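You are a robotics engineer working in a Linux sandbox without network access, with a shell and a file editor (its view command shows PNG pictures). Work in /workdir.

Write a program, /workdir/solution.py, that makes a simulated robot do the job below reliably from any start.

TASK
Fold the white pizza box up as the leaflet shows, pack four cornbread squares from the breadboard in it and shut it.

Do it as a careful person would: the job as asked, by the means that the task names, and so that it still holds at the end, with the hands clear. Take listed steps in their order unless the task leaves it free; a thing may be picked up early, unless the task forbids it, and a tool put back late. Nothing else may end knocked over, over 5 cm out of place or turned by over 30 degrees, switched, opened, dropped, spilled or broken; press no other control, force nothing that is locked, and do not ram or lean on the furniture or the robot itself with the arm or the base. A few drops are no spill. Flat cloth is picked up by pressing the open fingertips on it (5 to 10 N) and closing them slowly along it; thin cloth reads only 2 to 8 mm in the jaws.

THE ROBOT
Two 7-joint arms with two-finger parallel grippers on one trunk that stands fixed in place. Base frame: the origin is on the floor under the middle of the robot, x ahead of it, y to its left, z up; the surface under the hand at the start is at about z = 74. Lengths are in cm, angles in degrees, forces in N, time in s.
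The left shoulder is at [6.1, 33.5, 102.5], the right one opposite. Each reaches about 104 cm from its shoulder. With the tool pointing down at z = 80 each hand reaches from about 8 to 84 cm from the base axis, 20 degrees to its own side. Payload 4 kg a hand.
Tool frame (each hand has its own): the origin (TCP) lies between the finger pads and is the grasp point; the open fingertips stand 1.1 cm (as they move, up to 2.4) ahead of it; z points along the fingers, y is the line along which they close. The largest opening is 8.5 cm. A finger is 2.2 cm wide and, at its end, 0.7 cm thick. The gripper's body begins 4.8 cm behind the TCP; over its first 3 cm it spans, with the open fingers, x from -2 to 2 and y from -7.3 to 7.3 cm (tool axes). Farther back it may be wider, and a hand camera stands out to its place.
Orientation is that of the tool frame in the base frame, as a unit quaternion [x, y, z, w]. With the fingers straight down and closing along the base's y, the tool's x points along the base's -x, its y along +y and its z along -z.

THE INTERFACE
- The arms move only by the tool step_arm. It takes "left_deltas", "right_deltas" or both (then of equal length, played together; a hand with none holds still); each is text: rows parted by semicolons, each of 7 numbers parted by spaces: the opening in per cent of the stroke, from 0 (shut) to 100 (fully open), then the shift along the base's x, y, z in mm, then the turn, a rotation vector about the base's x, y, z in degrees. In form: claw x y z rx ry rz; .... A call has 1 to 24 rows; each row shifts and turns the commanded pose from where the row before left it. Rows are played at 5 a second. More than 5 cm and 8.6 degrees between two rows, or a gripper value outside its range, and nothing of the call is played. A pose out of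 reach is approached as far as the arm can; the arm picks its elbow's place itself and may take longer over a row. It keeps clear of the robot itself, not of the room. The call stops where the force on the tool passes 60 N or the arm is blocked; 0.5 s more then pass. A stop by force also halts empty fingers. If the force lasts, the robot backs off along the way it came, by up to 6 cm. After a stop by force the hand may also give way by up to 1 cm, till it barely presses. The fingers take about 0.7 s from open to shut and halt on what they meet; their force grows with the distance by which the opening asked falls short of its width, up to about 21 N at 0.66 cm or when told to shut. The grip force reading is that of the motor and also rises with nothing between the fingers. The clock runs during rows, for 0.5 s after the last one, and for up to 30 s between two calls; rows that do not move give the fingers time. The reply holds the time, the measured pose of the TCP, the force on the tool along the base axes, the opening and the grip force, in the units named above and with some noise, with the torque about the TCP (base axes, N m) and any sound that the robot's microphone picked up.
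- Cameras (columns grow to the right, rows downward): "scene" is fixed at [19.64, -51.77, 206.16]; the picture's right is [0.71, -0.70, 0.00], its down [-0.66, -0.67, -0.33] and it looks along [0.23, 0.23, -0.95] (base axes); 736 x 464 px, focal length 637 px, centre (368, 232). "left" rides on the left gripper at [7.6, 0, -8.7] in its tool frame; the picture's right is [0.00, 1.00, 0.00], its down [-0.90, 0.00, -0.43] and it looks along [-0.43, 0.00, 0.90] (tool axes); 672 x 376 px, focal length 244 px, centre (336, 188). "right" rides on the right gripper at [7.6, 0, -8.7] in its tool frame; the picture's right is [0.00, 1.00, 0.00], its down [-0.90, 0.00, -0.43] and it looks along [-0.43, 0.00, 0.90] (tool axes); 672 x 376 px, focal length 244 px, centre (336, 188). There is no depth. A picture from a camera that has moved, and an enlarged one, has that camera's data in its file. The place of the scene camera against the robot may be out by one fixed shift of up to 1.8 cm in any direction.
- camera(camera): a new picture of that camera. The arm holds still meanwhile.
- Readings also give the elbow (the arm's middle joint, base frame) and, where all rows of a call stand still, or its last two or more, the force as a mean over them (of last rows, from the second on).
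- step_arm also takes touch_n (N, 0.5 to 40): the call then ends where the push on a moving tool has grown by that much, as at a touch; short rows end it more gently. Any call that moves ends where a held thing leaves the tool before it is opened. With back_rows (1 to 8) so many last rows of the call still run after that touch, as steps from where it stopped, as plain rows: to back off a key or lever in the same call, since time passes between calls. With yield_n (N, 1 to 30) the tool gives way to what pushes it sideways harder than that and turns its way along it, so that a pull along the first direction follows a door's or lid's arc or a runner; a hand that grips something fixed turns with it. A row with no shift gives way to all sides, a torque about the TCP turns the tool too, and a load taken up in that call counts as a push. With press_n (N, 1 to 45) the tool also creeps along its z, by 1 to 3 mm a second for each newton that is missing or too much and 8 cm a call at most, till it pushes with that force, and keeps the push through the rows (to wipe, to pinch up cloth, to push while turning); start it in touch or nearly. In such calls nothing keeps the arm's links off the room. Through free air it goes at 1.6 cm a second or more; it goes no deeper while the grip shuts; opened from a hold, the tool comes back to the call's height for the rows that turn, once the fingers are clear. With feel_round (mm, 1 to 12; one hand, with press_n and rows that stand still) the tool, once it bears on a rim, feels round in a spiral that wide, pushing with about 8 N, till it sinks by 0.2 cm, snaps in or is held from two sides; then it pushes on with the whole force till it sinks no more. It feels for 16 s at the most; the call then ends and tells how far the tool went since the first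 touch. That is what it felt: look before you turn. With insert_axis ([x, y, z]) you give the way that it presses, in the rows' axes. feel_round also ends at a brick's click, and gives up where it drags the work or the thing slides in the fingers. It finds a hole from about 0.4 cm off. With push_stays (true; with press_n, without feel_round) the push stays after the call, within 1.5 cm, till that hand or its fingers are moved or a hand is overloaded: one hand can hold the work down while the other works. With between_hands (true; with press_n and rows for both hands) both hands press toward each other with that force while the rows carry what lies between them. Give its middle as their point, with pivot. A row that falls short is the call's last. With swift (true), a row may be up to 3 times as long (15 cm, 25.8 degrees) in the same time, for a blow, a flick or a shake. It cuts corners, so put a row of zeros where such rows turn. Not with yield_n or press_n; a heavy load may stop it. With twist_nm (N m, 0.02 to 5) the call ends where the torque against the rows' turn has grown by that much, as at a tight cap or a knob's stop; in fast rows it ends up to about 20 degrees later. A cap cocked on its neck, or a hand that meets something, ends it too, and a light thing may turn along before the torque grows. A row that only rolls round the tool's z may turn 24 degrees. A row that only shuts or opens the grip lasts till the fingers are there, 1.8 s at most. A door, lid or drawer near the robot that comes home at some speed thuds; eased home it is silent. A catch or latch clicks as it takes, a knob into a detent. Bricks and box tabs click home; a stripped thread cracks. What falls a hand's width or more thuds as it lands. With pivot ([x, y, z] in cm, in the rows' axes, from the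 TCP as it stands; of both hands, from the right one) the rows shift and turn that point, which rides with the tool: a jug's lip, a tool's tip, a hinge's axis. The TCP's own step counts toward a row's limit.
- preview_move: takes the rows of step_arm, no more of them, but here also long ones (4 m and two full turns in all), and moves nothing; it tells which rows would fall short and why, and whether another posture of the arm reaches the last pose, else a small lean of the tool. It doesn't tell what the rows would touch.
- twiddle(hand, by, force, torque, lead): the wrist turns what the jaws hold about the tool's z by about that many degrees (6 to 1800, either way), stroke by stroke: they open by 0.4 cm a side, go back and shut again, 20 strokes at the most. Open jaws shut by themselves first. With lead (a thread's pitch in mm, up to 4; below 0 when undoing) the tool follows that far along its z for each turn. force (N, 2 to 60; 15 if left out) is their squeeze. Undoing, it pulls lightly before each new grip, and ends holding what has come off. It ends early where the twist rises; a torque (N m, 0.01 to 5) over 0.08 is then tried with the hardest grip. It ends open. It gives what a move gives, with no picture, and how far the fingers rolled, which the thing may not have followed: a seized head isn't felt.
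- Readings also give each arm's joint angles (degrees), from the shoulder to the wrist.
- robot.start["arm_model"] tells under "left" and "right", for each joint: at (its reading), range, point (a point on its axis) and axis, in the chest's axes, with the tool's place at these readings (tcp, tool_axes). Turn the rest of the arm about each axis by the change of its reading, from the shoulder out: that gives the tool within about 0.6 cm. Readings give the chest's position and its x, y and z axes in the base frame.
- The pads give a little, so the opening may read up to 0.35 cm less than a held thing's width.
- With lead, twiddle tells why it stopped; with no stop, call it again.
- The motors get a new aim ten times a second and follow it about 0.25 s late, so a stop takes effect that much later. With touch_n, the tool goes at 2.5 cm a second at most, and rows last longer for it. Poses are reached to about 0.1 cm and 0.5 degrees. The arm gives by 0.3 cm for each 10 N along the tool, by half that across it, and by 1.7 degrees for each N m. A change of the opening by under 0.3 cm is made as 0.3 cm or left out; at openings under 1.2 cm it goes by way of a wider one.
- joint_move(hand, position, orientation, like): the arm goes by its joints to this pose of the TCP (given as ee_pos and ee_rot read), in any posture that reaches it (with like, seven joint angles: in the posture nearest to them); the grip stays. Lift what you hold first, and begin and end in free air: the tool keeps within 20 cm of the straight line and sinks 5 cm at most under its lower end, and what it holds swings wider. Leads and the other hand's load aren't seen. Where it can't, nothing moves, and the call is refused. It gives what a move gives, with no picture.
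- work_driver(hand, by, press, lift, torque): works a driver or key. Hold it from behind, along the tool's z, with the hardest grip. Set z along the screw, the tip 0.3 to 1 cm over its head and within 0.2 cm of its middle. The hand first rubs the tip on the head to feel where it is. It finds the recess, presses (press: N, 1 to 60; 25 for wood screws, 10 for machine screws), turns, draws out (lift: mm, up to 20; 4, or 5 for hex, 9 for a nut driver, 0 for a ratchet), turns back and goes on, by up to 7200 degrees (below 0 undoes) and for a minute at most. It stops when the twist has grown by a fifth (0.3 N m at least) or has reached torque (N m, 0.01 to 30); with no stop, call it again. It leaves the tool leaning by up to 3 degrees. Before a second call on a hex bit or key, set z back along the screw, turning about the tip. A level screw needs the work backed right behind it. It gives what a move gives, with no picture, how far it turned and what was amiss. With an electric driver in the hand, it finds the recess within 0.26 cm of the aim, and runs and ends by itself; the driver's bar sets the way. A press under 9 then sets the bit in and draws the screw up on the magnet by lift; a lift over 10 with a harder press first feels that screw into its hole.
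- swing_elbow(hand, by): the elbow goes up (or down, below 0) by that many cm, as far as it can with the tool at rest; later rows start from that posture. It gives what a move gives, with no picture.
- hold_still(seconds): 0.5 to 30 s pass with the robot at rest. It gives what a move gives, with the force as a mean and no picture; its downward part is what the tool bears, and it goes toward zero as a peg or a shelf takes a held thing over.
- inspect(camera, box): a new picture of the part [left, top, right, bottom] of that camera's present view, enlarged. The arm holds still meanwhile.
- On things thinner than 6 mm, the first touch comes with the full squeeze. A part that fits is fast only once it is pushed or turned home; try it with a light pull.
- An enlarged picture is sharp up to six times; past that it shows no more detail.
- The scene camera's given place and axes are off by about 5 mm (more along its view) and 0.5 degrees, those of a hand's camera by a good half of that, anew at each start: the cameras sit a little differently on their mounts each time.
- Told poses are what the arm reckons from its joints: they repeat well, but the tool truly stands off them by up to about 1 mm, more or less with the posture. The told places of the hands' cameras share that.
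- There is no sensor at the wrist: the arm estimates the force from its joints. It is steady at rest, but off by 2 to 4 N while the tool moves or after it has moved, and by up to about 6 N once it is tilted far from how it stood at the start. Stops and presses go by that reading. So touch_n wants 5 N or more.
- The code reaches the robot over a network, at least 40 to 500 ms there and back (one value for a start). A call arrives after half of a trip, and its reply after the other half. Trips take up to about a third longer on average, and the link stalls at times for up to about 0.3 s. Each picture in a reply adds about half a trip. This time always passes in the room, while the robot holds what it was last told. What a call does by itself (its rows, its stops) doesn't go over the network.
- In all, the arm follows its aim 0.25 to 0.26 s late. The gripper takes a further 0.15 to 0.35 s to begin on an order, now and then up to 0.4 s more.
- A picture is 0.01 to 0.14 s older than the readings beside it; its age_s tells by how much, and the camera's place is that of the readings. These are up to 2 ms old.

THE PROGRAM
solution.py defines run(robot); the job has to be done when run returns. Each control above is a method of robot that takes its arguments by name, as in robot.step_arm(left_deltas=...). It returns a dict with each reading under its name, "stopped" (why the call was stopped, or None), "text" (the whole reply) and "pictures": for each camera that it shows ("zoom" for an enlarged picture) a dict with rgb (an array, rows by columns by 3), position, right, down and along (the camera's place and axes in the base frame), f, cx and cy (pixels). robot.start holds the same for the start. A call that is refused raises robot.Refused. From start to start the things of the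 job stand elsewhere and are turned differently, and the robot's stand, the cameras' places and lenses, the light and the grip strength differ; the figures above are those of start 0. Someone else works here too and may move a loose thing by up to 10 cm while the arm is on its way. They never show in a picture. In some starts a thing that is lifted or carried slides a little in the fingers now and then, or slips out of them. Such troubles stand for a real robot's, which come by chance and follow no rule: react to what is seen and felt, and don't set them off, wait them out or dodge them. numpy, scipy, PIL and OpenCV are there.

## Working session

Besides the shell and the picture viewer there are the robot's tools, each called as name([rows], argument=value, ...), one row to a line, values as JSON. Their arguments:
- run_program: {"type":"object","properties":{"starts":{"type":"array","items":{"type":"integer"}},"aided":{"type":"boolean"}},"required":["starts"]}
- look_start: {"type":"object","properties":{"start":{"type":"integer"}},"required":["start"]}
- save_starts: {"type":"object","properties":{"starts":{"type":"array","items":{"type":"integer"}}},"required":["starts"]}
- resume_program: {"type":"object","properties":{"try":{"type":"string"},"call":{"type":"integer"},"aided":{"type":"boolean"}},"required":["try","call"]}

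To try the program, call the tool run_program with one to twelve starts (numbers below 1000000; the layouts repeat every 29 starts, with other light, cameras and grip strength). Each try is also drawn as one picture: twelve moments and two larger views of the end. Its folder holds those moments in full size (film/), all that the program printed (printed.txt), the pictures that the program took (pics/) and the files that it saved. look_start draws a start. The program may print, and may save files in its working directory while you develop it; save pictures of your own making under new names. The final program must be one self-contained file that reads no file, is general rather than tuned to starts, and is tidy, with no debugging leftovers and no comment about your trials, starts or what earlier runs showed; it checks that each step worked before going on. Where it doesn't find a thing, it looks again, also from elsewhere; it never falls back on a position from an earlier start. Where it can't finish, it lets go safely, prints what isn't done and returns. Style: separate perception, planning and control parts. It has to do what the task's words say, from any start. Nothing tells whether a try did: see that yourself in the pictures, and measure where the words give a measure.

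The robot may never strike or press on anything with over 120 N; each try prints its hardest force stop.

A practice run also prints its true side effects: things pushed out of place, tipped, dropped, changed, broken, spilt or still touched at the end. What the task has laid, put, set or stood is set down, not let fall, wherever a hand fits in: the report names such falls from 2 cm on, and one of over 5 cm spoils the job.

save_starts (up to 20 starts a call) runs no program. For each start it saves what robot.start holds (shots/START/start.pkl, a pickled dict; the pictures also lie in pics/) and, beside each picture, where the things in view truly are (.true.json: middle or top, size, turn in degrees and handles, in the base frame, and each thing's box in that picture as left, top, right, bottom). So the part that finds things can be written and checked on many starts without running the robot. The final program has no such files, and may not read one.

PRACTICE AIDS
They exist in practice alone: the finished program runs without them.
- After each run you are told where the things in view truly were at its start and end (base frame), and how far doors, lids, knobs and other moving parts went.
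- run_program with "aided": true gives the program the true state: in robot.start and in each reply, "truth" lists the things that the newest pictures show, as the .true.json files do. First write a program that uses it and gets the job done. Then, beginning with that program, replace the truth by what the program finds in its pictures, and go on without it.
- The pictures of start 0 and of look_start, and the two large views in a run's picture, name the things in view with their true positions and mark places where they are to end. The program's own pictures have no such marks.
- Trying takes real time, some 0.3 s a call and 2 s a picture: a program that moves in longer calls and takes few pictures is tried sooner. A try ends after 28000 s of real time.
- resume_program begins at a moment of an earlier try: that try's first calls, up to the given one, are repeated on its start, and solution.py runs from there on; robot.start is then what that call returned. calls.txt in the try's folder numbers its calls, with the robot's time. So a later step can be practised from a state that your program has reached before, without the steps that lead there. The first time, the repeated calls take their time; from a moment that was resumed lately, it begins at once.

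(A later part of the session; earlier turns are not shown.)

run_program(starts=[31,46,37,33,35,36,38,39,40,41,51,57], aided=true)

```text
start 31: the program ran to its end; ended at 1586 s after 630 calls; force stops 0; side effects: none; picture: runs/055_start31/film.png
truly, at the start (base frame, cm): white pizza box middle [59.9, -22.7, 74.2], turned -166.0 degrees; cornbread square middle [53.6, 2.6, 76.5], turned -60.0 degrees; white pizza box inside top [59.9, -22.8, 74.3], turned -166.0 degrees; cornbread square middle [49.3, 9.3, 76.5], turned -55.0 degrees; cornbread square middle [57.0, 14.3, 76.5], turned -58.0 degrees; cornbread square middle [61.3, 7.6, 76.5], turned -54.0 degrees; white pizza box right front ear middle [46.3, -13.9, 74.2], turned to -0.0 degrees (shut 90.0, open 0.0); white pizza box right side middle [49.1, -25.3, 74.2], turned to -0.0 degrees (shut 90.0, open 0.0); white pizza box front wall middle [57.1, -11.4, 74.2], turned to -0.0 degrees (shut 90.0, open 0.0); white pizza box wall top middle [56.4, -8.7, 74.2], turned to -0.0 degrees (shut 90.0, open 0.0); white pizza box inner wall middle [55.8, -6.0, 74.2], turned to 0.0 degrees (shut 90.0, open 0.0); breadboard middle [55.3, 8.4, 74.5], turned -57.0 degrees; napkin middle [55.7, 32.2, 75.8], its own corners [[59.8, 34.4, 74.1], [65.3, 28.4, 74.1], [57.2, 23.3, 74.1], [44.6, 41.0, 74.1]], 29% lying open; white pizza box right back ear middle [51.9, -36.6, 74.2], turned to -0.0 degrees (shut 90.0, open 0.0); white pizza box left front ear middle [67.9, -8.6, 74.2], turned to -0.0 degrees (shut 90.0, open 0.0); white pizza box back wall middle [62.7, -34.0, 74.2], turned to -0.1 degrees (shut 90.0, open 0.0)
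truly, at the end (base frame, cm): white pizza box middle [39.6, -6.8, 74.1], turned -153.0 degrees; cornbread square middle [43.9, -7.2, 75.8], turned -154.0 degrees; white pizza box inside top [39.7, -6.9, 74.3], turned -153.0 degrees; cornbread square middle [37.6, -10.1, 75.8], turned -154.0 degrees; cornbread square middle [40.9, -1.3, 75.8], turned -153.0 degrees; cornbread square middle [34.7, -4.0, 75.8], turned -154.0 degrees; white pizza box wall top middle [35.6, 1.1, 79.1], turned to 87.9 degrees (shut 90.0, open 0.0); white pizza box front wall middle [35.4, 1.4, 76.6], turned to 89.4 degrees (shut 90.0, open 0.0); white pizza box inner wall middle [35.7, 0.7, 76.7], turned to 91.2 degrees (shut 90.0, open 0.0); napkin middle [55.7, 32.2, 75.8], its own corners [[59.8, 34.4, 74.1], [65.3, 28.4, 74.1], [57.2, 23.3, 74.1], [44.6, 41.0, 74.1]], 29% lying open; white pizza box lid flap middle [36.0, 0.3, 76.9], turned to 86.6 degrees (shut 90.0, open 0.0); breadboard middle [55.2, 8.6, 74.5], turned -58.0 degrees; white pizza box left side middle [47.4, -2.8, 76.6], turned to 89.3 degrees (shut 90.0, open 0.0); white pizza box left lid wing middle [47.0, -3.4, 77.1], turned to 93.8 degrees (shut 90.0, open 0.0); white pizza box lid middle [40.0, -7.4, 79.0], turned to 93.0 degrees (shut 90.0, open 0.0); green t-shirt middle [57.2, -70.9, 77.0], its own corners (two of the hem, then the upper outer ends) [[58.3, -74.1, 74.9], [59.0, -71.5, 74.1], [65.8, -65.1, 74.1], [47.2, -73.6, 74.2]], the middle of its top edge [55.5, -66.5, 74.2], 21% lying open
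truly, parts that move: white pizza box right front ear turns from 90 (shut) to 0 (open) degrees: -0 at the start, -25.6 to 141.1 on the way, 89.6 at the end; white pizza box right side turns from 90 (shut) to 0 (open) degrees: -0 at the start, -0 to 145.4 on the way, 89.3 at the end; white pizza box front wall turns from 90 (shut) to 0 (open) degrees: -0 at the start, -0.1 to 90.6 on the way, 89.4 at the end; white pizza box wall top turns from 90 (shut) to 0 (open) degrees: -0 at the start, -0 to 91 on the way, 87.9 at the end; white pizza box inner wall turns from 90 (shut) to 0 (open) degrees: 0 at the start, 0 to 122.8 on the way, 91.2 at the end; white pizza box right back ear turns from 90 (shut) to 0 (open) degrees: -0 at the start, -25.6 to 142.3 on the way, 89.4 at the end; white pizza box left front ear turns from 90 (shut) to 0 (open) degrees: -0 at the start, -20.3 to 142.3 on the way, 89.6 at the end; white pizza box back wall turns from 90 (shut) to 0 (open) degrees: -0.1 at the start, -0.3 to 90.5 on the way, 87.5 at the end
Trying again, because the left hand finds nothing to hold down.
Trying again, because the left hand finds nothing to hold down.
Trying again, because the left hand finds nothing to hold down.
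Trying again, because the left hand finds nothing to hold down.
Trying again, because the left hand finds nothing to hold down.
END t=1586 calls=630 real=2036

start 46: the program ran to its end; ended at 1210 s after 525 calls; force stops 0; side effects: none; picture: runs/055_start46/film.png
truly, at the start (base frame, cm): white pizza box middle [60.9, -28.3, 74.2], turned 164.0 degrees; cornbread square middle [65.0, -3.8, 76.5], turned 85.0 degrees; white pizza box inside top [60.9, -28.5, 74.3], turned 164.0 degrees; cornbread square middle [56.9, 5.3, 76.5], turned 86.0 degrees; cornbread square middle [66.0, 4.1, 76.5], turned 80.0 degrees; cornbread square middle [55.9, -2.6, 76.5], turned 82.0 degrees; napkin middle [60.7, 22.2, 75.8], its own corners [[64.8, 24.4, 74.1], [70.3, 18.4, 74.1], [62.2, 13.4, 74.1], [49.6, 31.0, 74.1]], 29% lying open; white pizza box right side middle [50.2, -25.2, 74.2], turned to -0.0 degrees (shut 90.0, open 0.0); breadboard middle [61.0, 0.7, 74.5], turned 83.0 degrees; white pizza box right back ear middle [47.0, -36.3, 74.2], turned to -0.0 degrees (shut 90.0, open 0.0); white pizza box right front ear middle [53.5, -13.9, 74.2], turned to -0.0 degrees (shut 90.0, open 0.0); white pizza box back wall middle [57.7, -39.5, 74.2], turned to -0.1 degrees (shut 90.0, open 0.0); white pizza box front wall middle [64.2, -17.2, 74.2], turned to -0.0 degrees (shut 90.0, open 0.0); white pizza box right lid wing middle [44.8, -47.6, 74.1], turned to 0.0 degrees (shut 90.0, open 0.0); white pizza box wall top middle [64.9, -14.5, 74.2], turned to -0.0 degrees (shut 90.0, open 0.0); white pizza box inner wall middle [65.7, -11.8, 74.2], turned to 0.0 degrees (shut 90.0, open 0.0)
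truly, at the end (base frame, cm): white pizza box middle [47.5, -20.1, 74.1], turned -180.0 degrees; cornbread square middle [51.1, -23.1, 75.8], turned 0.0 degrees; white pizza box inside top [47.5, -20.3, 74.3], turned -180.0 degrees; cornbread square middle [44.2, -23.2, 75.8], turned 1.0 degrees; cornbread square middle [50.9, -16.4, 75.8], turned 1.0 degrees; cornbread square middle [44.3, -16.6, 75.8], turned 1.0 degrees; white pizza box right back ear middle [41.6, -29.0, 76.6], turned to 89.5 degrees (shut 90.0, open 0.0); white pizza box back wall middle [47.6, -29.3, 76.6], turned to 87.5 degrees (shut 90.0, open 0.0); napkin middle [60.7, 22.2, 75.8], its own corners [[64.8, 24.4, 74.1], [70.3, 18.4, 74.1], [62.2, 13.4, 74.1], [49.6, 31.0, 74.1]], 29% lying open; white pizza box left back ear middle [53.5, -28.9, 76.6], turned to 89.6 degrees (shut 90.0, open 0.0); white pizza box lid middle [47.5, -20.8, 78.9], turned to 93.3 degrees (shut 90.0, open 0.0); white pizza box right lid wing middle [39.4, -20.6, 77.0], turned to 93.4 degrees (shut 90.0, open 0.0); white pizza box right side middle [38.8, -20.1, 76.6], turned to 89.4 degrees (shut 90.0, open 0.0); white pizza box wall top middle [47.4, -11.2, 79.1], turned to 81.6 degrees (shut 90.0, open 0.0); breadboard middle [61.0, 0.7, 74.5], turned 83.0 degrees; white pizza box front wall middle [47.4, -10.9, 76.6], turned to 89.5 degrees (shut 90.0, open 0.0)
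truly, parts that move: white pizza box right side turns from 90 (shut) to 0 (open) degrees: -0 at the start, -0 to 144 on the way, 89.4 at the end; white pizza box right back ear turns from 90 (shut) to 0 (open) degrees: -0 at the start, -21.8 to 141.4 on the way, 89.5 at the end; white pizza box right front ear turns from 90 (shut) to 0 (open) degrees: -0 at the start, -21.9 to 142 on the way, 89.6 at the end; white pizza box back wall turns from 90 (shut) to 0 (open) degrees: -0.1 at the start, -0.9 to 90.5 on the way, 87.5 at the end; white pizza box front wall turns from 90 (shut) to 0 (open) degrees: -0 at the start, -0 to 90.6 on the way, 89.5 at the end; white pizza box right lid wing turns from 90 (shut) to 0 (open) degrees: 0 at the start, 0 to 159 on the way, 93.4 at the end; white pizza box wall top turns from 90 (shut) to 0 (open) degrees: -0 at the start, -0 to 83.3 on the way, 81.6 at the end; white pizza box inner wall turns from 90 (shut) to 0 (open) degrees: 0 at the start, 0 to 122.6 on the way, 97.5 at the end
END t=1210 calls=525 real=1814

start 37: the program ran to its end; ended at 1141 s after 524 calls; force stops 0; side effects: none; picture: runs/055_start37/film.png
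truly, at the start (base frame, cm): white pizza box middle [59.3, -11.8, 74.2], turned 160.0 degrees; cornbread square middle [69.2, 17.3, 76.5], turned -81.0 degrees; white pizza box inside top [59.3, -12.0, 74.3], turned 160.0 degrees; cornbread square middle [68.4, 25.2, 76.5], turned -85.0 degrees; cornbread square middle [60.1, 16.3, 76.5], turned -87.0 degrees; cornbread square middle [59.3, 24.3, 76.5], turned -82.0 degrees; breadboard middle [64.2, 20.8, 74.5], turned -84.0 degrees; white pizza box right side middle [48.9, -8.0, 74.2], turned to -0.0 degrees (shut 90.0, open 0.0); napkin middle [55.7, 42.2, 75.8], its own corners [[59.8, 44.4, 74.1], [65.3, 38.4, 74.1], [57.2, 33.4, 74.1], [44.6, 51.0, 74.1]], 29% lying open; white pizza box right back ear middle [45.0, -18.9, 74.2], turned to -0.0 degrees (shut 90.0, open 0.0); white pizza box right front ear middle [52.9, 3.0, 74.2], turned to -0.0 degrees (shut 90.0, open 0.0); white pizza box inner wall middle [65.2, 4.3, 74.2], turned to 0.0 degrees (shut 90.0, open 0.0); white pizza box back wall middle [55.4, -22.7, 74.2], turned to -0.1 degrees (shut 90.0, open 0.0); white pizza box wall top middle [64.2, 1.8, 74.2], turned to -0.0 degrees (shut 90.0, open 0.0); white pizza box front wall middle [63.3, -0.9, 74.2], turned to -0.0 degrees (shut 90.0, open 0.0); white pizza box right lid wing middle [42.0, -30.0, 74.1], turned to 0.0 degrees (shut 90.0, open 0.0)
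truly, at the end (base frame, cm): white pizza box middle [39.1, -4.0, 74.1], turned -149.0 degrees; cornbread square middle [43.6, -4.5, 75.8], turned -148.0 degrees; white pizza box inside top [39.2, -4.1, 74.3], turned -149.0 degrees; cornbread square middle [37.8, -7.9, 75.8], turned -148.0 degrees; cornbread square middle [40.1, 1.0, 75.8], turned -149.0 degrees; cornbread square middle [34.4, -2.3, 75.8], turned -148.0 degrees; white pizza box wall top middle [34.6, 3.6, 79.1], turned to 85.2 degrees (shut 90.0, open 0.0); white pizza box front wall middle [34.4, 3.9, 76.6], turned to 89.4 degrees (shut 90.0, open 0.0); white pizza box inner wall middle [34.8, 3.3, 76.7], turned to 94.0 degrees (shut 90.0, open 0.0); green t-shirt middle [57.2, -60.9, 77.0], its own corners (two of the hem, then the upper outer ends) [[58.3, -64.1, 74.9], [59.0, -61.5, 74.1], [65.8, -55.1, 74.1], [47.2, -63.6, 74.2]], the middle of its top edge [55.5, -56.5, 74.2], 21% lying open; white pizza box left side middle [46.6, 0.5, 76.6], turned to 89.3 degrees (shut 90.0, open 0.0); white pizza box lid middle [39.5, -4.6, 78.9], turned to 93.2 degrees (shut 90.0, open 0.0); napkin middle [55.7, 42.2, 75.8], its own corners [[59.8, 44.4, 74.1], [65.3, 38.4, 74.1], [57.2, 33.4, 74.1], [44.6, 51.0, 74.1]], 29% lying open; breadboard middle [64.2, 20.8, 74.5], turned -84.0 degrees; white pizza box right lid wing middle [32.5, -8.5, 77.0], turned to 94.3 degrees (shut 90.0, open 0.0); white pizza box right side middle [31.7, -8.5, 76.6], turned to 89.3 degrees (shut 90.0, open 0.0)
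truly, parts that move: white pizza box right side turns from 90 (shut) to 0 (open) degrees: -0 at the start, -0 to 144.8 on the way, 89.3 at the end; white pizza box right back ear turns from 90 (shut) to 0 (open) degrees: -0 at the start, -24.1 to 142.3 on the way, 89.4 at the end; white pizza box right front ear turns from 90 (shut) to 0 (open) degrees: -0 at the start, -24.2 to 140.9 on the way, 89.6 at the end; white pizza box inner wall turns from 90 (shut) to 0 (open) degrees: 0 at the start, 0 to 123.4 on the way, 94 at the end; white pizza box back wall turns from 90 (shut) to 0 (open) degrees: -0.1 at the start, -0.9 to 90.5 on the way, 87.5 at the end; white pizza box wall top turns from 90 (shut) to 0 (open) degrees: -0 at the start, -0 to 87.6 on the way, 85.2 at the end; white pizza box front wall turns from 90 (shut) to 0 (open) degrees: -0 at the start, -0 to 90.6 on the way, 89.4 at the end; white pizza box right lid wing turns from 90 (shut) to 0 (open) degrees: 0 at the start, 0 to 160.5 on the way, 94.3 at the end
Trying again, because a move was cut short (stopped in row 11 (left hand): the force on the tool changed by as much as was asked; the commanded pose now lies on the row's line, as far along as the tool got).
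Trying again, because the left hand finds nothing to hold down.
END t=1141 calls=524 real=1757

start 33: the program ran to its end; ended at 1179 s after 524 calls; force stops 0; side effects: none; picture: runs/055_start33/film.png
truly, at the start (base frame, cm): white pizza box middle [52.9, -38.7, 74.2], turned 95.0 degrees; cornbread square middle [69.1, 1.4, 76.5], turned 92.0 degrees; white pizza box inside top [52.7, -38.7, 74.3], turned 95.0 degrees; cornbread square middle [59.9, 0.6, 76.5], turned 98.0 degrees; cornbread square middle [69.8, -6.6, 76.5], turned 97.0 degrees; cornbread square middle [60.6, -7.3, 76.5], turned 94.0 degrees; white pizza box right side middle [52.0, -27.6, 74.2], turned to -0.0 degrees (shut 90.0, open 0.0); white pizza box back wall middle [41.3, -39.6, 74.2], turned to -0.1 degrees (shut 90.0, open 0.0); white pizza box right back ear middle [40.5, -28.6, 74.2], turned to -0.0 degrees (shut 90.0, open 0.0); white pizza box front wall middle [64.5, -37.8, 74.2], turned to -0.0 degrees (shut 90.0, open 0.0); white pizza box left side middle [53.8, -49.8, 74.2], turned to -0.0 degrees (shut 90.0, open 0.0); white pizza box right front ear middle [63.7, -26.7, 74.2], turned to -0.0 degrees (shut 90.0, open 0.0); white pizza box wall top middle [67.3, -37.6, 74.2], turned to -0.0 degrees (shut 90.0, open 0.0); white pizza box left back ear middle [42.3, -50.7, 74.2], turned to -0.0 degrees (shut 90.0, open 0.0); white pizza box inner wall middle [70.0, -37.3, 74.2], turned to 0.0 degrees (shut 90.0, open 0.0); white pizza box left front ear middle [65.5, -48.8, 74.2], turned to -0.0 degrees (shut 90.0, open 0.0)
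truly, at the end (base frame, cm): white pizza box middle [45.2, -17.7, 74.1], turned -175.0 degrees; cornbread square middle [49.1, -20.6, 75.8], turned 5.0 degrees; white pizza box inside top [45.3, -17.8, 74.3], turned -175.0 degrees; cornbread square middle [42.3, -21.3, 75.8], turned 5.0 degrees; cornbread square middle [48.6, -13.9, 75.8], turned 95.0 degrees; cornbread square middle [41.7, -14.7, 75.8], turned 5.0 degrees; napkin middle [55.7, 22.2, 75.8], its own corners [[59.8, 24.4, 74.1], [65.3, 18.4, 74.1], [57.2, 13.3, 74.1], [44.6, 31.0, 74.1]], 29% lying open; white pizza box right back ear middle [40.2, -27.0, 76.6], turned to 89.4 degrees (shut 90.0, open 0.0); white pizza box back wall middle [46.1, -26.9, 76.6], turned to 87.5 degrees (shut 90.0, open 0.0); white pizza box left back ear middle [52.0, -25.9, 76.6], turned to 89.5 degrees (shut 90.0, open 0.0); white pizza box wall top middle [44.4, -8.9, 79.1], turned to 83.1 degrees (shut 90.0, open 0.0); white pizza box lid middle [45.3, -18.4, 78.9], turned to 93.2 degrees (shut 90.0, open 0.0); white pizza box right lid wing middle [37.3, -18.8, 77.0], turned to 94.6 degrees (shut 90.0, open 0.0); white pizza box front wall middle [44.4, -8.5, 76.6], turned to 89.5 degrees (shut 90.0, open 0.0); white pizza box right side middle [36.6, -18.5, 76.6], turned to 89.4 degrees (shut 90.0, open 0.0); white pizza box inner wall middle [44.5, -9.2, 76.7], turned to 96.0 degrees (shut 90.0, open 0.0)
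truly, parts that move: white pizza box right side turns from 90 (shut) to 0 (open) degrees: -0 at the start, -0 to 145.8 on the way, 89.4 at the end; white pizza box back wall turns from 90 (shut) to 0 (open) degrees: -0.1 at the start, -0.5 to 90.5 on the way, 87.5 at the end; white pizza box right back ear turns from 90 (shut) to 0 (open) degrees: -0 at the start, -26.7 to 142.2 on the way, 89.4 at the end; white pizza box front wall turns from 90 (shut) to 0 (open) degrees: -0 at the start, -0.1 to 90.6 on the way, 89.5 at the end; white pizza box left side turns from 90 (shut) to 0 (open) degrees: -0 at the start, -0 to 143.9 on the way, 89.4 at the end; white pizza box right front ear turns from 90 (shut) to 0 (open) degrees: -0 at the start, -26.8 to 141.7 on the way, 89.6 at the end; white pizza box wall top turns from 90 (shut) to 0 (open) degrees: -0 at the start, -0.1 to 84.8 on the way, 83.1 at the end; white pizza box left back ear turns from 90 (shut) to 0 (open) degrees: -0 at the start, -21.4 to 142 on the way, 89.5 at the end
Trying again, because the square is no longer where it was.
END t=1179 calls=524 real=1663

start 35: the program ran to its end; ended at 1068 s after 477 calls; force stops 0; side effects: none; picture: runs/055_start35/film.png
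truly, at the start (base frame, cm): white pizza box middle [64.4, -20.0, 74.2], turned 73.0 degrees; cornbread square middle [64.2, 16.7, 76.5], turned -97.0 degrees; white pizza box inside top [64.2, -19.9, 74.3], turned 73.0 degrees; cornbread square middle [62.9, 8.8, 76.5], turned -102.0 degrees; cornbread square middle [72.0, 7.3, 76.5], turned -96.0 degrees; cornbread square middle [73.2, 15.2, 76.5], turned -100.0 degrees; white pizza box left back ear middle [50.0, -27.1, 74.2], turned to -0.0 degrees (shut 90.0, open 0.0); white pizza box back wall middle [53.3, -16.5, 74.2], turned to -0.1 degrees (shut 90.0, open 0.0); white pizza box left lid wing middle [39.3, -22.7, 74.1], turned to 0.0 degrees (shut 90.0, open 0.0); white pizza box lid middle [42.7, -13.2, 74.1], turned to 0.1 degrees (shut 90.0, open 0.0); white pizza box left side middle [61.0, -30.6, 74.2], turned to -0.0 degrees (shut 90.0, open 0.0); napkin middle [60.7, 32.2, 75.8], its own corners [[64.8, 34.4, 74.1], [70.3, 28.4, 74.1], [62.2, 23.4, 74.1], [49.6, 41.0, 74.1]], 29% lying open; white pizza box right back ear middle [56.6, -5.9, 74.2], turned to -0.0 degrees (shut 90.0, open 0.0); white pizza box right lid wing middle [45.4, -3.4, 74.1], turned to 0.0 degrees (shut 90.0, open 0.0); white pizza box lid flap middle [32.5, -10.0, 74.2], turned to 0.0 degrees (shut 90.0, open 0.0); white pizza box right side middle [67.7, -9.4, 74.2], turned to -0.0 degrees (shut 90.0, open 0.0)
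truly, at the end (base frame, cm): white pizza box middle [49.3, -8.8, 74.1], turned -165.0 degrees; cornbread square middle [53.4, -10.8, 75.8], turned -164.0 degrees; white pizza box inside top [49.4, -9.0, 74.3], turned -165.0 degrees; cornbread square middle [46.8, -12.6, 75.8], turned -165.0 degrees; cornbread square middle [51.6, -4.5, 75.8], turned -164.0 degrees; cornbread square middle [45.1, -6.3, 75.8], turned -164.0 degrees; white pizza box wall top middle [47.0, -0.3, 79.1], turned to 86.5 degrees (shut 90.0, open 0.0); white pizza box front wall middle [46.9, 0.1, 76.6], turned to 89.4 degrees (shut 90.0, open 0.0); white pizza box inner wall middle [47.1, -0.6, 76.7], turned to 92.7 degrees (shut 90.0, open 0.0); white pizza box lid flap middle [47.2, -1.1, 76.8], turned to 86.4 degrees (shut 90.0, open 0.0); napkin middle [60.7, 32.2, 75.8], its own corners [[64.8, 34.4, 74.1], [70.3, 28.4, 74.1], [62.2, 23.4, 74.1], [49.6, 41.0, 74.1]], 29% lying open; green t-shirt middle [62.2, -70.9, 77.0], its own corners (two of the hem, then the upper outer ends) [[63.3, -74.1, 74.9], [64.0, -71.5, 74.1], [70.8, -65.1, 74.1], [52.2, -73.6, 74.2]], the middle of its top edge [60.5, -66.5, 74.2], 21% lying open; white pizza box lid middle [49.5, -9.5, 78.9], turned to 93.3 degrees (shut 90.0, open 0.0); white pizza box right back ear middle [46.0, -18.9, 76.6], turned to 89.4 degrees (shut 90.0, open 0.0); white pizza box right lid wing middle [41.7, -11.3, 77.0], turned to 94.2 degrees (shut 90.0, open 0.0); white pizza box right side middle [41.0, -11.1, 76.6], turned to 89.4 degrees (shut 90.0, open 0.0)
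truly, parts that move: white pizza box left back ear turns from 90 (shut) to 0 (open) degrees: -0 at the start, -19.1 to 142.4 on the way, 89.5 at the end; white pizza box back wall turns from 90 (shut) to 0 (open) degrees: -0.1 at the start, -0.5 to 90.5 on the way, 87.5 at the end; white pizza box left lid wing turns from 90 (shut) to 0 (open) degrees: 0 at the start, 0 to 158.1 on the way, 92.9 at the end; white pizza box lid turns from 90 (shut) to 0 (open) degrees: 0.1 at the start, -0.2 to 93.3 on the way, 93.3 at the end; white pizza box left side turns from 90 (shut) to 0 (open) degrees: -0 at the start, -0 to 143 on the way, 89.4 at the end; white pizza box right back ear turns from 90 (shut) to 0 (open) degrees: -0 at the start, -26.8 to 142.5 on the way, 89.4 at the end; white pizza box right lid wing turns from 90 (shut) to 0 (open) degrees: 0 at the start, 0 to 160.6 on the way, 94.2 at the end; white pizza box lid flap turns from 90 (shut) to 0 (open) degrees: 0 at the start, 0 to 102.6 on the way, 86.4 at the end
END t=1068 calls=477 real=1501

start 36: the program ran to its end; ended at 1153 s after 488 calls; force stops 0; side effects: none; picture: runs/055_start36/film.png
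truly, at the start (base frame, cm): white pizza box middle [63.8, -25.8, 74.2], turned 51.0 degrees; cornbread square middle [73.2, 12.7, 76.5], turned -98.0 degrees; white pizza box inside top [63.6, -25.7, 74.3], turned 51.0 degrees; cornbread square middle [72.2, 4.8, 76.5], turned -94.0 degrees; cornbread square middle [64.0, 13.8, 76.5], turned -95.0 degrees; cornbread square middle [63.1, 5.9, 76.5], turned -100.0 degrees; white pizza box left side middle [56.8, -34.5, 74.2], turned to -0.0 degrees (shut 90.0, open 0.0); white pizza box left back ear middle [47.8, -27.2, 74.2], turned to -0.0 degrees (shut 90.0, open 0.0); white pizza box back wall middle [54.7, -18.5, 74.2], turned to -0.1 degrees (shut 90.0, open 0.0); white pizza box left front ear middle [66.0, -41.8, 74.2], turned to -0.0 degrees (shut 90.0, open 0.0); white pizza box front wall middle [72.8, -33.1, 74.2], turned to -0.0 degrees (shut 90.0, open 0.0); white pizza box left lid wing middle [39.5, -19.3, 74.1], turned to 0.0 degrees (shut 90.0, open 0.0); white pizza box wall top middle [75.0, -34.9, 74.2], turned to -0.0 degrees (shut 90.0, open 0.0); white pizza box lid middle [46.1, -11.6, 74.1], turned to 0.1 degrees (shut 90.0, open 0.0); white pizza box right side middle [70.7, -17.2, 74.2], turned to -0.0 degrees (shut 90.0, open 0.0); napkin middle [65.7, 32.2, 75.8], its own corners [[69.8, 34.4, 74.1], [75.3, 28.4, 74.1], [67.2, 23.4, 74.1], [54.6, 41.0, 74.1]], 29% lying open
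truly, at the end (base frame, cm): white pizza box middle [47.7, -19.2, 74.1], turned 180.0 degrees; cornbread square middle [51.2, -22.6, 75.8], turned 179.0 degrees; white pizza box inside top [47.7, -19.4, 74.3], turned 180.0 degrees; cornbread square middle [64.0, 13.8, 76.5], turned -95.0 degrees; cornbread square middle [63.1, 5.9, 76.5], turned -100.0 degrees; cornbread square middle [73.2, 12.7, 76.5], turned -98.0 degrees; white pizza box lid flap middle [47.4, -45.7, 90.1], turned to 50.4 degrees (shut 90.0, open 0.0); white pizza box right lid wing middle [39.4, -37.9, 84.4], turned to 94.2 degrees (shut 90.0, open 0.0); white pizza box lid middle [47.5, -38.9, 82.7], turned to -0.2 degrees (shut 90.0, open 0.0); white pizza box left lid wing middle [55.6, -38.0, 84.3], turned to 94.1 degrees (shut 90.0, open 0.0); white pizza box right back ear middle [41.6, -28.2, 76.6], turned to 84.8 degrees (shut 90.0, open 0.0); white pizza box back wall middle [47.6, -30.3, 75.7], turned to 39.0 degrees (shut 90.0, open 0.0); white pizza box left back ear middle [53.5, -28.3, 76.6], turned to 84.9 degrees (shut 90.0, open 0.0); napkin middle [65.7, 32.2, 75.8], its own corners [[69.8, 34.4, 74.1], [75.3, 28.4, 74.1], [67.2, 23.4, 74.1], [54.6, 41.0, 74.1]], 29% lying open; white pizza box right side middle [39.0, -19.1, 76.6], turned to 89.0 degrees (shut 90.0, open 0.0); white pizza box wall top middle [47.7, -10.3, 79.1], turned to 86.3 degrees (shut 90.0, open 0.0)
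truly, parts that move: white pizza box left side turns from 90 (shut) to 0 (open) degrees: -0 at the start, -0 to 144.7 on the way, 89 at the end; white pizza box left back ear turns from 90 (shut) to 0 (open) degrees: -0 at the start, -23.8 to 142 on the way, 84.9 at the end; white pizza box back wall turns from 90 (shut) to 0 (open) degrees: -0.1 at the start, -0.5 to 90.5 on the way, 39 at the end; white pizza box left front ear turns from 90 (shut) to 0 (open) degrees: -0 at the start, -23.8 to 142 on the way, 89.6 at the end; white pizza box front wall turns from 90 (shut) to 0 (open) degrees: -0 at the start, -0 to 90.6 on the way, 89.4 at the end; white pizza box left lid wing turns from 90 (shut) to 0 (open) degrees: 0 at the start, 0 to 159.3 on the way, 94.1 at the end; white pizza box wall top turns from 90 (shut) to 0 (open) degrees: -0 at the start, -0 to 88 on the way, 86.3 at the end; white pizza box lid turns from 90 (shut) to 0 (open) degrees: 0.1 at the start, -0.2 to 13.1 on the way, -0.2 at the end
Trying again, because the square is no longer where it was.
Trying again, because the square is no longer where it was.
Trying again, because the square is no longer where it was.
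Trying again, because the square is no longer where it was.
Trying again, because the square is no longer where it was.
Trying again, because the square is no longer where it was.
Trying again, because the square is no longer where it was.
Stopped because the tries ran out. Not done: four squares are packed; the lid is shut.
END t=1153 calls=488 real=1565

start 38: the program ran to its end; ended at 1063 s after 479 calls; force stops 0; side effects: none; picture: runs/055_start38/film.png
truly, at the start (base frame, cm): white pizza box middle [63.5, -16.7, 74.2], turned 140.0 degrees; cornbread square middle [63.8, 18.1, 76.5], turned 88.0 degrees; white pizza box inside top [63.4, -16.8, 74.3], turned 140.0 degrees; cornbread square middle [73.0, 17.3, 76.5], turned 82.0 degrees; cornbread square middle [63.1, 10.1, 76.5], turned 84.0 degrees; cornbread square middle [72.3, 9.3, 76.5], turned 87.0 degrees; white pizza box right back ear middle [47.5, -18.4, 74.2], turned to -0.0 degrees (shut 90.0, open 0.0); white pizza box back wall middle [55.9, -25.6, 74.2], turned to -0.1 degrees (shut 90.0, open 0.0); white pizza box right lid wing middle [40.8, -27.8, 74.1], turned to 0.0 degrees (shut 90.0, open 0.0); white pizza box lid middle [48.8, -34.0, 74.1], turned to 0.1 degrees (shut 90.0, open 0.0); white pizza box right side middle [55.0, -9.5, 74.2], turned to -0.0 degrees (shut 90.0, open 0.0); white pizza box left back ear middle [64.5, -32.7, 74.2], turned to -0.0 degrees (shut 90.0, open 0.0); napkin middle [60.7, 32.2, 75.8], its own corners [[64.8, 34.4, 74.1], [70.3, 28.4, 74.1], [62.2, 23.4, 74.1], [49.6, 41.0, 74.1]], 29% lying open; white pizza box left lid wing middle [56.3, -40.8, 74.1], turned to 0.0 degrees (shut 90.0, open 0.0); white pizza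 box lid flap middle [41.9, -42.2, 74.2], turned to 0.0 degrees (shut 90.0, open 0.0); white pizza box left side middle [71.9, -23.9, 74.2], turned to -0.0 degrees (shut 90.0, open 0.0)
truly, at the end (base frame, cm): white pizza box middle [50.4, -8.9, 74.1], turned -165.0 degrees; cornbread square middle [54.4, -11.0, 75.8], turned 15.0 degrees; white pizza box inside top [50.4, -9.1, 74.3], turned -165.0 degrees; cornbread square middle [47.8, -12.6, 75.8], turned 15.0 degrees; cornbread square middle [52.7, -4.7, 75.8], turned 14.0 degrees; cornbread square middle [46.1, -6.3, 75.8], turned 15.0 degrees; white pizza box wall top middle [48.1, -0.4, 79.1], turned to 86.4 degrees (shut 90.0, open 0.0); white pizza box front wall middle [48.0, 0.0, 76.6], turned to 89.4 degrees (shut 90.0, open 0.0); white pizza box inner wall middle [48.2, -0.7, 76.7], turned to 92.7 degrees (shut 90.0, open 0.0); napkin middle [60.7, 32.2, 75.8], its own corners [[64.8, 34.4, 74.1], [70.3, 28.4, 74.1], [62.2, 23.4, 74.1], [49.6, 41.0, 74.1]], 29% lying open; green t-shirt middle [62.2, -70.9, 77.0], its own corners (two of the hem, then the upper outer ends) [[63.3, -74.1, 74.9], [64.0, -71.5, 74.1], [70.8, -65.1, 74.1], [52.2, -73.6, 74.2]], the middle of its top edge [60.5, -66.5, 74.2], 21% lying open; white pizza box right back ear middle [46.9, -19.0, 76.6], turned to 89.4 degrees (shut 90.0, open 0.0); white pizza box lid middle [50.6, -9.6, 78.9], turned to 93.4 degrees (shut 90.0, open 0.0); breadboard middle [68.0, 13.7, 74.5], turned 85.0 degrees; white pizza box right side middle [42.0, -11.1, 76.6], turned to 89.4 degrees (shut 90.0, open 0.0); white pizza box right lid wing middle [42.6, -11.4, 77.0], turned to 92.7 degrees (shut 90.0, open 0.0)
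truly, parts that move: white pizza box right back ear turns from 90 (shut) to 0 (open) degrees: -0 at the start, -24.8 to 143 on the way, 89.4 at the end; white pizza box back wall turns from 90 (shut) to 0 (open) degrees: -0.1 at the start, -0.5 to 90.5 on the way, 87.5 at the end; white pizza box right lid wing turns from 90 (shut) to 0 (open) degrees: 0 at the start, 0 to 158 on the way, 92.7 at the end; white pizza box lid turns from 90 (shut) to 0 (open) degrees: 0.1 at the start, -0.2 to 93.4 on the way, 93.4 at the end; white pizza box right side turns from 90 (shut) to 0 (open) degrees: -0 at the start, -0 to 145.1 on the way, 89.4 at the end; white pizza box left back ear turns from 90 (shut) to 0 (open) degrees: -0 at the start, -17.5 to 141.7 on the way, 89.5 at the end; white pizza box left lid wing turns from 90 (shut) to 0 (open) degrees: 0 at the start, 0 to 158 on the way, 92.6 at the end; white pizza box lid flap turns from 90 (shut) to 0 (open) degrees: 0 at the start, 0 to 110.1 on the way, 86.3 at the end
END t=1063 calls=479 real=1608

start 39: the program ran to its end; ended at 1141 s after 513 calls; force stops 0; side effects: none; picture: runs/055_start39/film.png
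truly, at the start (base frame, cm): white pizza box middle [55.1, -26.9, 74.2], turned 165.0 degrees; cornbread square middle [68.4, 12.2, 76.5], turned -57.0 degrees; white pizza box inside top [55.1, -27.1, 74.3], turned 165.0 degrees; cornbread square middle [65.1, 0.4, 76.5], turned -59.0 degrees; cornbread square middle [72.8, 5.5, 76.5], turned -53.0 degrees; cornbread square middle [60.7, 7.1, 76.5], turned -54.0 degrees; white pizza box back wall middle [52.2, -38.2, 74.2], turned to -0.1 degrees (shut 90.0, open 0.0); white pizza box right back ear middle [41.4, -35.3, 74.2], turned to -0.0 degrees (shut 90.0, open 0.0); white pizza box lid middle [49.3, -48.9, 74.1], turned to 0.1 degrees (shut 90.0, open 0.0); white pizza box left back ear middle [62.9, -40.9, 74.2], turned to -0.0 degrees (shut 90.0, open 0.0); white pizza box right side middle [44.4, -24.1, 74.2], turned to -0.0 degrees (shut 90.0, open 0.0); white pizza box right lid wing middle [39.4, -46.6, 74.1], turned to 0.0 degrees (shut 90.0, open 0.0); white pizza box left side middle [65.9, -29.8, 74.2], turned to -0.0 degrees (shut 90.0, open 0.0); napkin middle [60.7, 27.2, 75.8], its own corners [[64.8, 29.4, 74.1], [70.3, 23.4, 74.1], [62.2, 18.4, 74.1], [49.6, 36.0, 74.1]], 29% lying open; white pizza box left lid wing middle [59.0, -51.8, 74.1], turned to 0.0 degrees (shut 90.0, open 0.0); white pizza box front wall middle [58.1, -15.7, 74.2], turned to -0.0 degrees (shut 90.0, open 0.0)
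truly, at the end (base frame, cm): white pizza box middle [47.8, -15.7, 74.1], turned -176.0 degrees; cornbread square middle [51.5, -19.2, 75.8], turned -176.0 degrees; white pizza box inside top [47.8, -15.8, 74.3], turned -176.0 degrees; cornbread square middle [44.7, -19.8, 75.8], turned -86.0 degrees; cornbread square middle [51.0, -12.6, 75.8], turned -176.0 degrees; cornbread square middle [44.3, -13.2, 75.8], turned -176.0 degrees; napkin middle [60.7, 27.2, 75.8], its own corners [[64.8, 29.4, 74.1], [70.3, 23.4, 74.1], [62.2, 18.4, 74.1], [49.6, 36.0, 74.1]], 29% lying open; white pizza box right back ear middle [42.5, -24.9, 76.6], turned to 89.4 degrees (shut 90.0, open 0.0); white pizza box back wall middle [48.5, -24.9, 76.6], turned to 87.5 degrees (shut 90.0, open 0.0); white pizza box wall top middle [47.1, -6.8, 79.1], turned to 88.6 degrees (shut 90.0, open 0.0); white pizza box front wall middle [47.1, -6.5, 76.6], turned to 89.4 degrees (shut 90.0, open 0.0); white pizza box inner wall middle [47.2, -7.2, 76.7], turned to 90.6 degrees (shut 90.0, open 0.0); white pizza box left back ear middle [54.4, -24.0, 76.6], turned to 89.4 degrees (shut 90.0, open 0.0); white pizza box lid flap middle [47.2, -7.7, 76.9], turned to 86.6 degrees (shut 90.0, open 0.0); white pizza box right lid wing middle [39.7, -16.7, 77.1], turned to 92.3 degrees (shut 90.0, open 0.0); white pizza box lid middle [47.8, -16.4, 79.0], turned to 93.0 degrees (shut 90.0, open 0.0)
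truly, parts that move: white pizza box back wall turns from 90 (shut) to 0 (open) degrees: -0.1 at the start, -0.9 to 90.5 on the way, 87.5 at the end; white pizza box right back ear turns from 90 (shut) to 0 (open) degrees: -0 at the start, -22.2 to 141.9 on the way, 89.4 at the end; white pizza box lid turns from 90 (shut) to 0 (open) degrees: 0.1 at the start, -0.3 to 93 on the way, 93 at the end; white pizza box left back ear turns from 90 (shut) to 0 (open) degrees: -0 at the start, -17.7 to 142.3 on the way, 89.4 at the end; white pizza box right side turns from 90 (shut) to 0 (open) degrees: -0 at the start, -0 to 144.2 on the way, 89.3 at the end; white pizza box right lid wing turns from 90 (shut) to 0 (open) degrees: 0 at the start, 0 to 157.5 on the way, 92.3 at the end; white pizza box left side turns from 90 (shut) to 0 (open) degrees: -0 at the start, -0 to 142.5 on the way, 89.3 at the end; white pizza box left lid wing turns from 90 (shut) to 0 (open) degrees: 0 at the start, 0 to 158.2 on the way, 92.6 at the end
Trying again, because the square is no longer where it was.
Trying again, because a move was cut short (stopped in row 13 (left hand): the force on the tool changed by as much as was asked; the commanded pose now lies on the row's line, as far along as the tool got).
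END t=1141 calls=513 real=1575

start 40: the program ran to its end; ended at 1247 s after 512 calls; force stops 0; side effects: none; picture: runs/055_start40/film.png
truly, at the start (base frame, cm): white pizza box middle [67.9, -14.2, 74.1], turned 155.0 degrees; cornbread square middle [55.5, 6.5, 76.5], turned -73.0 degrees; white pizza box inside top [67.9, -14.4, 74.3], turned 155.0 degrees; cornbread square middle [64.2, 9.6, 76.5], turned -67.0 degrees; cornbread square middle [52.8, 14.0, 76.5], turned -68.0 degrees; cornbread square middle [61.5, 17.1, 76.5], turned -71.0 degrees; white pizza box right back ear middle [52.9, -19.9, 74.1], turned to 0.0 degrees (shut 90.0, open 0.0); white pizza box right side middle [57.9, -9.5, 74.1], turned to 0.0 degrees (shut 90.0, open 0.0); white pizza box right lid wing middle [48.9, -30.7, 74.1], turned to 0.0 degrees (shut 90.0, open 0.0); white pizza box back wall middle [62.9, -24.7, 74.1], turned to -0.0 degrees (shut 90.0, open 0.0); white pizza box lid middle [58.2, -34.8, 74.1], turned to 0.0 degrees (shut 90.0, open 0.0); napkin middle [60.7, 32.2, 75.8], its own corners [[64.8, 34.4, 74.1], [70.3, 28.4, 74.1], [62.2, 23.3, 74.1], [49.6, 41.0, 74.1]], 29% lying open; white pizza box right front ear middle [63.0, 1.1, 74.1], turned to -0.0 degrees (shut 90.0, open 0.0); white pizza box left back ear middle [73.0, -29.5, 74.1], turned to 0.0 degrees (shut 90.0, open 0.0); breadboard middle [58.5, 11.8, 74.5], turned -70.0 degrees; white pizza box lid flap middle [53.6, -44.4, 74.1], turned to 0.0 degrees (shut 90.0, open 0.0)
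truly, at the end (base frame, cm): white pizza box middle [43.4, -9.3, 74.1], turned -160.0 degrees; cornbread square middle [47.6, -10.8, 75.8], turned -161.0 degrees; white pizza box inside top [43.5, -9.4, 74.3], turned -160.0 degrees; cornbread square middle [41.0, -13.1, 75.8], turned -161.0 degrees; cornbread square middle [45.4, -4.7, 75.8], turned -161.0 degrees; cornbread square middle [39.0, -6.9, 75.8], turned -161.0 degrees; white pizza box wall top middle [40.5, -0.9, 79.1], turned to 86.7 degrees (shut 90.0, open 0.0); white pizza box front wall middle [40.4, -0.6, 76.6], turned to 89.4 degrees (shut 90.0, open 0.0); white pizza box inner wall middle [40.6, -1.3, 76.7], turned to 92.5 degrees (shut 90.0, open 0.0); white pizza box right front ear middle [35.1, -2.9, 76.6], turned to 89.6 degrees (shut 90.0, open 0.0); breadboard middle [58.5, 11.8, 74.5], turned -70.0 degrees; napkin middle [60.7, 32.2, 75.8], its own corners [[64.8, 34.4, 74.1], [70.3, 28.4, 74.1], [62.2, 23.3, 74.1], [49.6, 41.0, 74.1]], 29% lying open; white pizza box right back ear middle [40.8, -19.6, 76.6], turned to 89.4 degrees (shut 90.0, open 0.0); white pizza box lid middle [43.7, -9.9, 78.9], turned to 93.4 degrees (shut 90.0, open 0.0); white pizza box left side middle [51.6, -6.4, 76.6], turned to 89.4 degrees (shut 90.0, open 0.0); white pizza box left lid wing middle [51.2, -7.0, 77.0], turned to 94.0 degrees (shut 90.0, open 0.0)
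truly, parts that move: white pizza box right back ear turns from 90 (shut) to 0 (open) degrees: 0 at the start, -20.3 to 142.1 on the way, 89.4 at the end; white pizza box right side turns from 90 (shut) to 0 (open) degrees: 0 at the start, 0 to 143.4 on the way, 89.4 at the end; white pizza box right lid wing turns from 90 (shut) to 0 (open) degrees: 0 at the start, 0 to 158.2 on the way, 93.2 at the end; white pizza box back wall turns from 90 (shut) to 0 (open) degrees: -0 at the start, -0.6 to 90.5 on the way, 87.5 at the end; white pizza box lid turns from 90 (shut) to 0 (open) degrees: 0 at the start, -0.2 to 93.4 on the way, 93.4 at the end; white pizza box right front ear turns from 90 (shut) to 0 (open) degrees: -0 at the start, -7.9 to 141.4 on the way, 89.6 at the end; white pizza box left back ear turns from 90 (shut) to 0 (open) degrees: 0 at the start, -16.9 to 142.1 on the way, 89.5 at the end; white pizza box lid flap turns from 90 (shut) to 0 (open) degrees: 0 at the start, 0 to 108.8 on the way, 86.3 at the end
Trying again, because the square slipped out.
END t=1247 calls=512 real=1714

start 41: the program ran to its end; ended at 1602 s after 643 calls; force stops 0; side effects: none; picture: runs/055_start41/film.png
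truly, at the start (base frame, cm): white pizza box middle [66.0, -15.7, 74.2], turned 177.0 degrees; cornbread square middle [71.2, 22.1, 76.5], turned -13.0 degrees; white pizza box inside top [66.0, -15.9, 74.3], turned 177.0 degrees; cornbread square middle [63.5, 24.3, 76.5], turned -17.0 degrees; cornbread square middle [68.7, 13.3, 76.5], turned -19.0 degrees; cornbread square middle [61.0, 15.5, 76.5], turned -14.0 degrees; napkin middle [55.7, 42.2, 75.8], its own corners [[59.8, 44.4, 74.1], [65.3, 38.4, 74.1], [57.2, 33.4, 74.1], [44.6, 51.0, 74.1]], 29% lying open; breadboard middle [66.1, 18.8, 74.5], turned -16.0 degrees; white pizza box right side middle [54.9, -15.1, 74.2], turned to -0.0 degrees (shut 90.0, open 0.0); white pizza box right front ear middle [55.5, -3.4, 74.2], turned to -0.0 degrees (shut 90.0, open 0.0); white pizza box right back ear middle [54.3, -26.7, 74.2], turned to -0.0 degrees (shut 90.0, open 0.0); white pizza box front wall middle [66.6, -4.1, 74.2], turned to -0.0 degrees (shut 90.0, open 0.0); white pizza box back wall middle [65.4, -27.3, 74.2], turned to -0.1 degrees (shut 90.0, open 0.0); white pizza box wall top middle [66.7, -1.3, 74.2], turned to -0.0 degrees (shut 90.0, open 0.0); white pizza box right lid wing middle [54.7, -38.2, 74.1], turned to 0.0 degrees (shut 90.0, open 0.0); white pizza box inner wall middle [66.9, 1.4, 74.2], turned to 0.0 degrees (shut 90.0, open 0.0)
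truly, at the end (base frame, cm): white pizza box middle [39.4, -4.1, 74.1], turned -149.0 degrees; cornbread square middle [44.0, -5.2, 75.8], turned -150.0 degrees; white pizza box inside top [39.5, -4.2, 74.3], turned -149.0 degrees; cornbread square middle [37.6, -7.9, 75.8], turned -149.0 degrees; cornbread square middle [40.6, 0.6, 75.8], turned -150.0 degrees; cornbread square middle [34.7, -2.8, 75.8], turned 29.0 degrees; white pizza box wall top middle [34.9, 3.5, 79.1], turned to 84.7 degrees (shut 90.0, open 0.0); white pizza box front wall middle [34.7, 3.8, 76.6], turned to 89.4 degrees (shut 90.0, open 0.0); white pizza box inner wall middle [35.1, 3.2, 76.7], turned to 94.4 degrees (shut 90.0, open 0.0); green t-shirt middle [57.2, -60.9, 77.0], its own corners (two of the hem, then the upper outer ends) [[58.3, -64.1, 74.9], [59.0, -61.5, 74.1], [65.8, -55.1, 74.1], [47.2, -63.6, 74.2]], the middle of its top edge [55.5, -56.5, 74.2], 21% lying open; white pizza box left side middle [46.9, 0.4, 76.6], turned to 89.4 degrees (shut 90.0, open 0.0); white pizza box left lid wing middle [46.6, -0.3, 77.0], turned to 93.6 degrees (shut 90.0, open 0.0); white pizza box lid middle [39.8, -4.7, 78.9], turned to 93.3 degrees (shut 90.0, open 0.0); napkin middle [55.7, 42.2, 75.8], its own corners [[59.8, 44.4, 74.1], [65.3, 38.4, 74.1], [57.2, 33.4, 74.1], [44.6, 51.0, 74.1]], 29% lying open; breadboard middle [66.1, 18.8, 74.5], turned -16.0 degrees; white pizza box right lid wing middle [32.7, -8.6, 77.0], turned to 93.1 degrees (shut 90.0, open 0.0)
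truly, parts that move: white pizza box right side turns from 90 (shut) to 0 (open) degrees: -0 at the start, -0 to 143.3 on the way, 89.4 at the end; white pizza box right front ear turns from 90 (shut) to 0 (open) degrees: -0 at the start, -19.8 to 141.4 on the way, 89.6 at the end; white pizza box right back ear turns from 90 (shut) to 0 (open) degrees: -0 at the start, -19.8 to 142 on the way, 89.4 at the end; white pizza box front wall turns from 90 (shut) to 0 (open) degrees: -0 at the start, -0.1 to 90.6 on the way, 89.4 at the end; white pizza box back wall turns from 90 (shut) to 0 (open) degrees: -0.1 at the start, -1 to 90.5 on the way, 87.5 at the end; white pizza box wall top turns from 90 (shut) to 0 (open) degrees: -0 at the start, -0 to 88 on the way, 84.7 at the end; white pizza box right lid wing turns from 90 (shut) to 0 (open) degrees: 0 at the start, 0 to 158.3 on the way, 93.1 at the end; white pizza box inner wall turns from 90 (shut) to 0 (open) degrees: 0 at the start, 0 to 123.7 on the way, 94.4 at the end
Trying again, because the square is no longer where it was.
Trying again, because the square slipped out.
Trying again, because the left hand finds nothing to hold down.
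Trying again, because the left hand finds nothing to hold down.
Trying again, because the left hand finds nothing to hold down.
Trying again, because the left hand finds nothing to hold down.
END t=1602 calls=643 real=2258

start 51: the program ran to its end; ended at 1088 s after 466 calls; force stops 0; side effects: none; picture: runs/055_start51/film.png
truly, at the start (base frame, cm): white pizza box middle [68.2, -9.1, 74.1], turned 157.0 degrees; cornbread square middle [67.2, 15.9, 76.5], turned -92.0 degrees; white pizza box inside top [68.2, -9.2, 74.3], turned 157.0 degrees; cornbread square middle [67.0, 23.9, 76.5], turned -87.0 degrees; cornbread square middle [76.2, 24.0, 76.5], turned -90.0 degrees; cornbread square middle [76.4, 16.1, 76.5], turned -86.0 degrees; white pizza box right back ear middle [53.5, -15.3, 74.1], turned to 0.0 degrees (shut 90.0, open 0.0); white pizza box right lid wing middle [49.8, -26.3, 74.1], turned to 0.0 degrees (shut 90.0, open 0.0); white pizza box right side middle [58.0, -4.7, 74.1], turned to 0.0 degrees (shut 90.0, open 0.0); white pizza box back wall middle [63.6, -19.8, 74.1], turned to -0.0 degrees (shut 90.0, open 0.0); napkin middle [65.7, 37.2, 75.8], its own corners [[69.8, 39.4, 74.1], [75.3, 33.4, 74.1], [67.2, 28.4, 74.1], [54.6, 46.0, 74.1]], 29% lying open; white pizza box lid middle [59.2, -30.0, 74.1], turned to 0.0 degrees (shut 90.0, open 0.0); breadboard middle [71.7, 20.0, 74.5], turned -89.0 degrees; white pizza box right front ear middle [62.7, 6.1, 74.1], turned to -0.0 degrees (shut 90.0, open 0.0); white pizza box left back ear middle [73.8, -24.1, 74.1], turned to 0.0 degrees (shut 90.0, open 0.0); white pizza box lid flap middle [55.0, -39.7, 74.1], turned to 0.0 degrees (shut 90.0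, open 0.0)
truly, at the end (base frame, cm): white pizza box middle [47.3, -19.2, 74.1], turned 179.0 degrees; cornbread square middle [67.2, 15.9, 76.5], turned -92.0 degrees; white pizza box inside top [47.3, -19.4, 74.3], turned 179.0 degrees; cornbread square middle [67.0, 23.9, 76.5], turned -87.0 degrees; cornbread square middle [76.2, 24.0, 76.5], turned -90.0 degrees; cornbread square middle [76.4, 16.1, 76.5], turned -86.0 degrees; white pizza box lid flap middle [46.7, -45.8, 90.0], turned to 49.9 degrees (shut 90.0, open 0.0); white pizza box right lid wing middle [38.8, -37.8, 84.3], turned to 94.4 degrees (shut 90.0, open 0.0); white pizza box lid middle [46.9, -39.0, 82.6], turned to -0.3 degrees (shut 90.0, open 0.0); white pizza box left lid wing middle [54.9, -38.2, 84.3], turned to 93.7 degrees (shut 90.0, open 0.0); white pizza box right back ear middle [41.2, -28.1, 76.6], turned to 84.9 degrees (shut 90.0, open 0.0); white pizza box back wall middle [47.1, -30.3, 75.7], turned to 38.9 degrees (shut 90.0, open 0.0); white pizza box left back ear middle [53.1, -28.4, 76.6], turned to 84.9 degrees (shut 90.0, open 0.0); white pizza box right side middle [38.7, -19.0, 76.6], turned to 89.1 degrees (shut 90.0, open 0.0); white pizza box wall top middle [47.6, -10.4, 79.1], turned to 87.3 degrees (shut 90.0, open 0.0); napkin middle [65.7, 37.2, 75.8], its own corners [[69.8, 39.4, 74.1], [75.3, 33.4, 74.1], [67.2, 28.4, 74.1], [54.6, 46.0, 74.1]], 29% lying open
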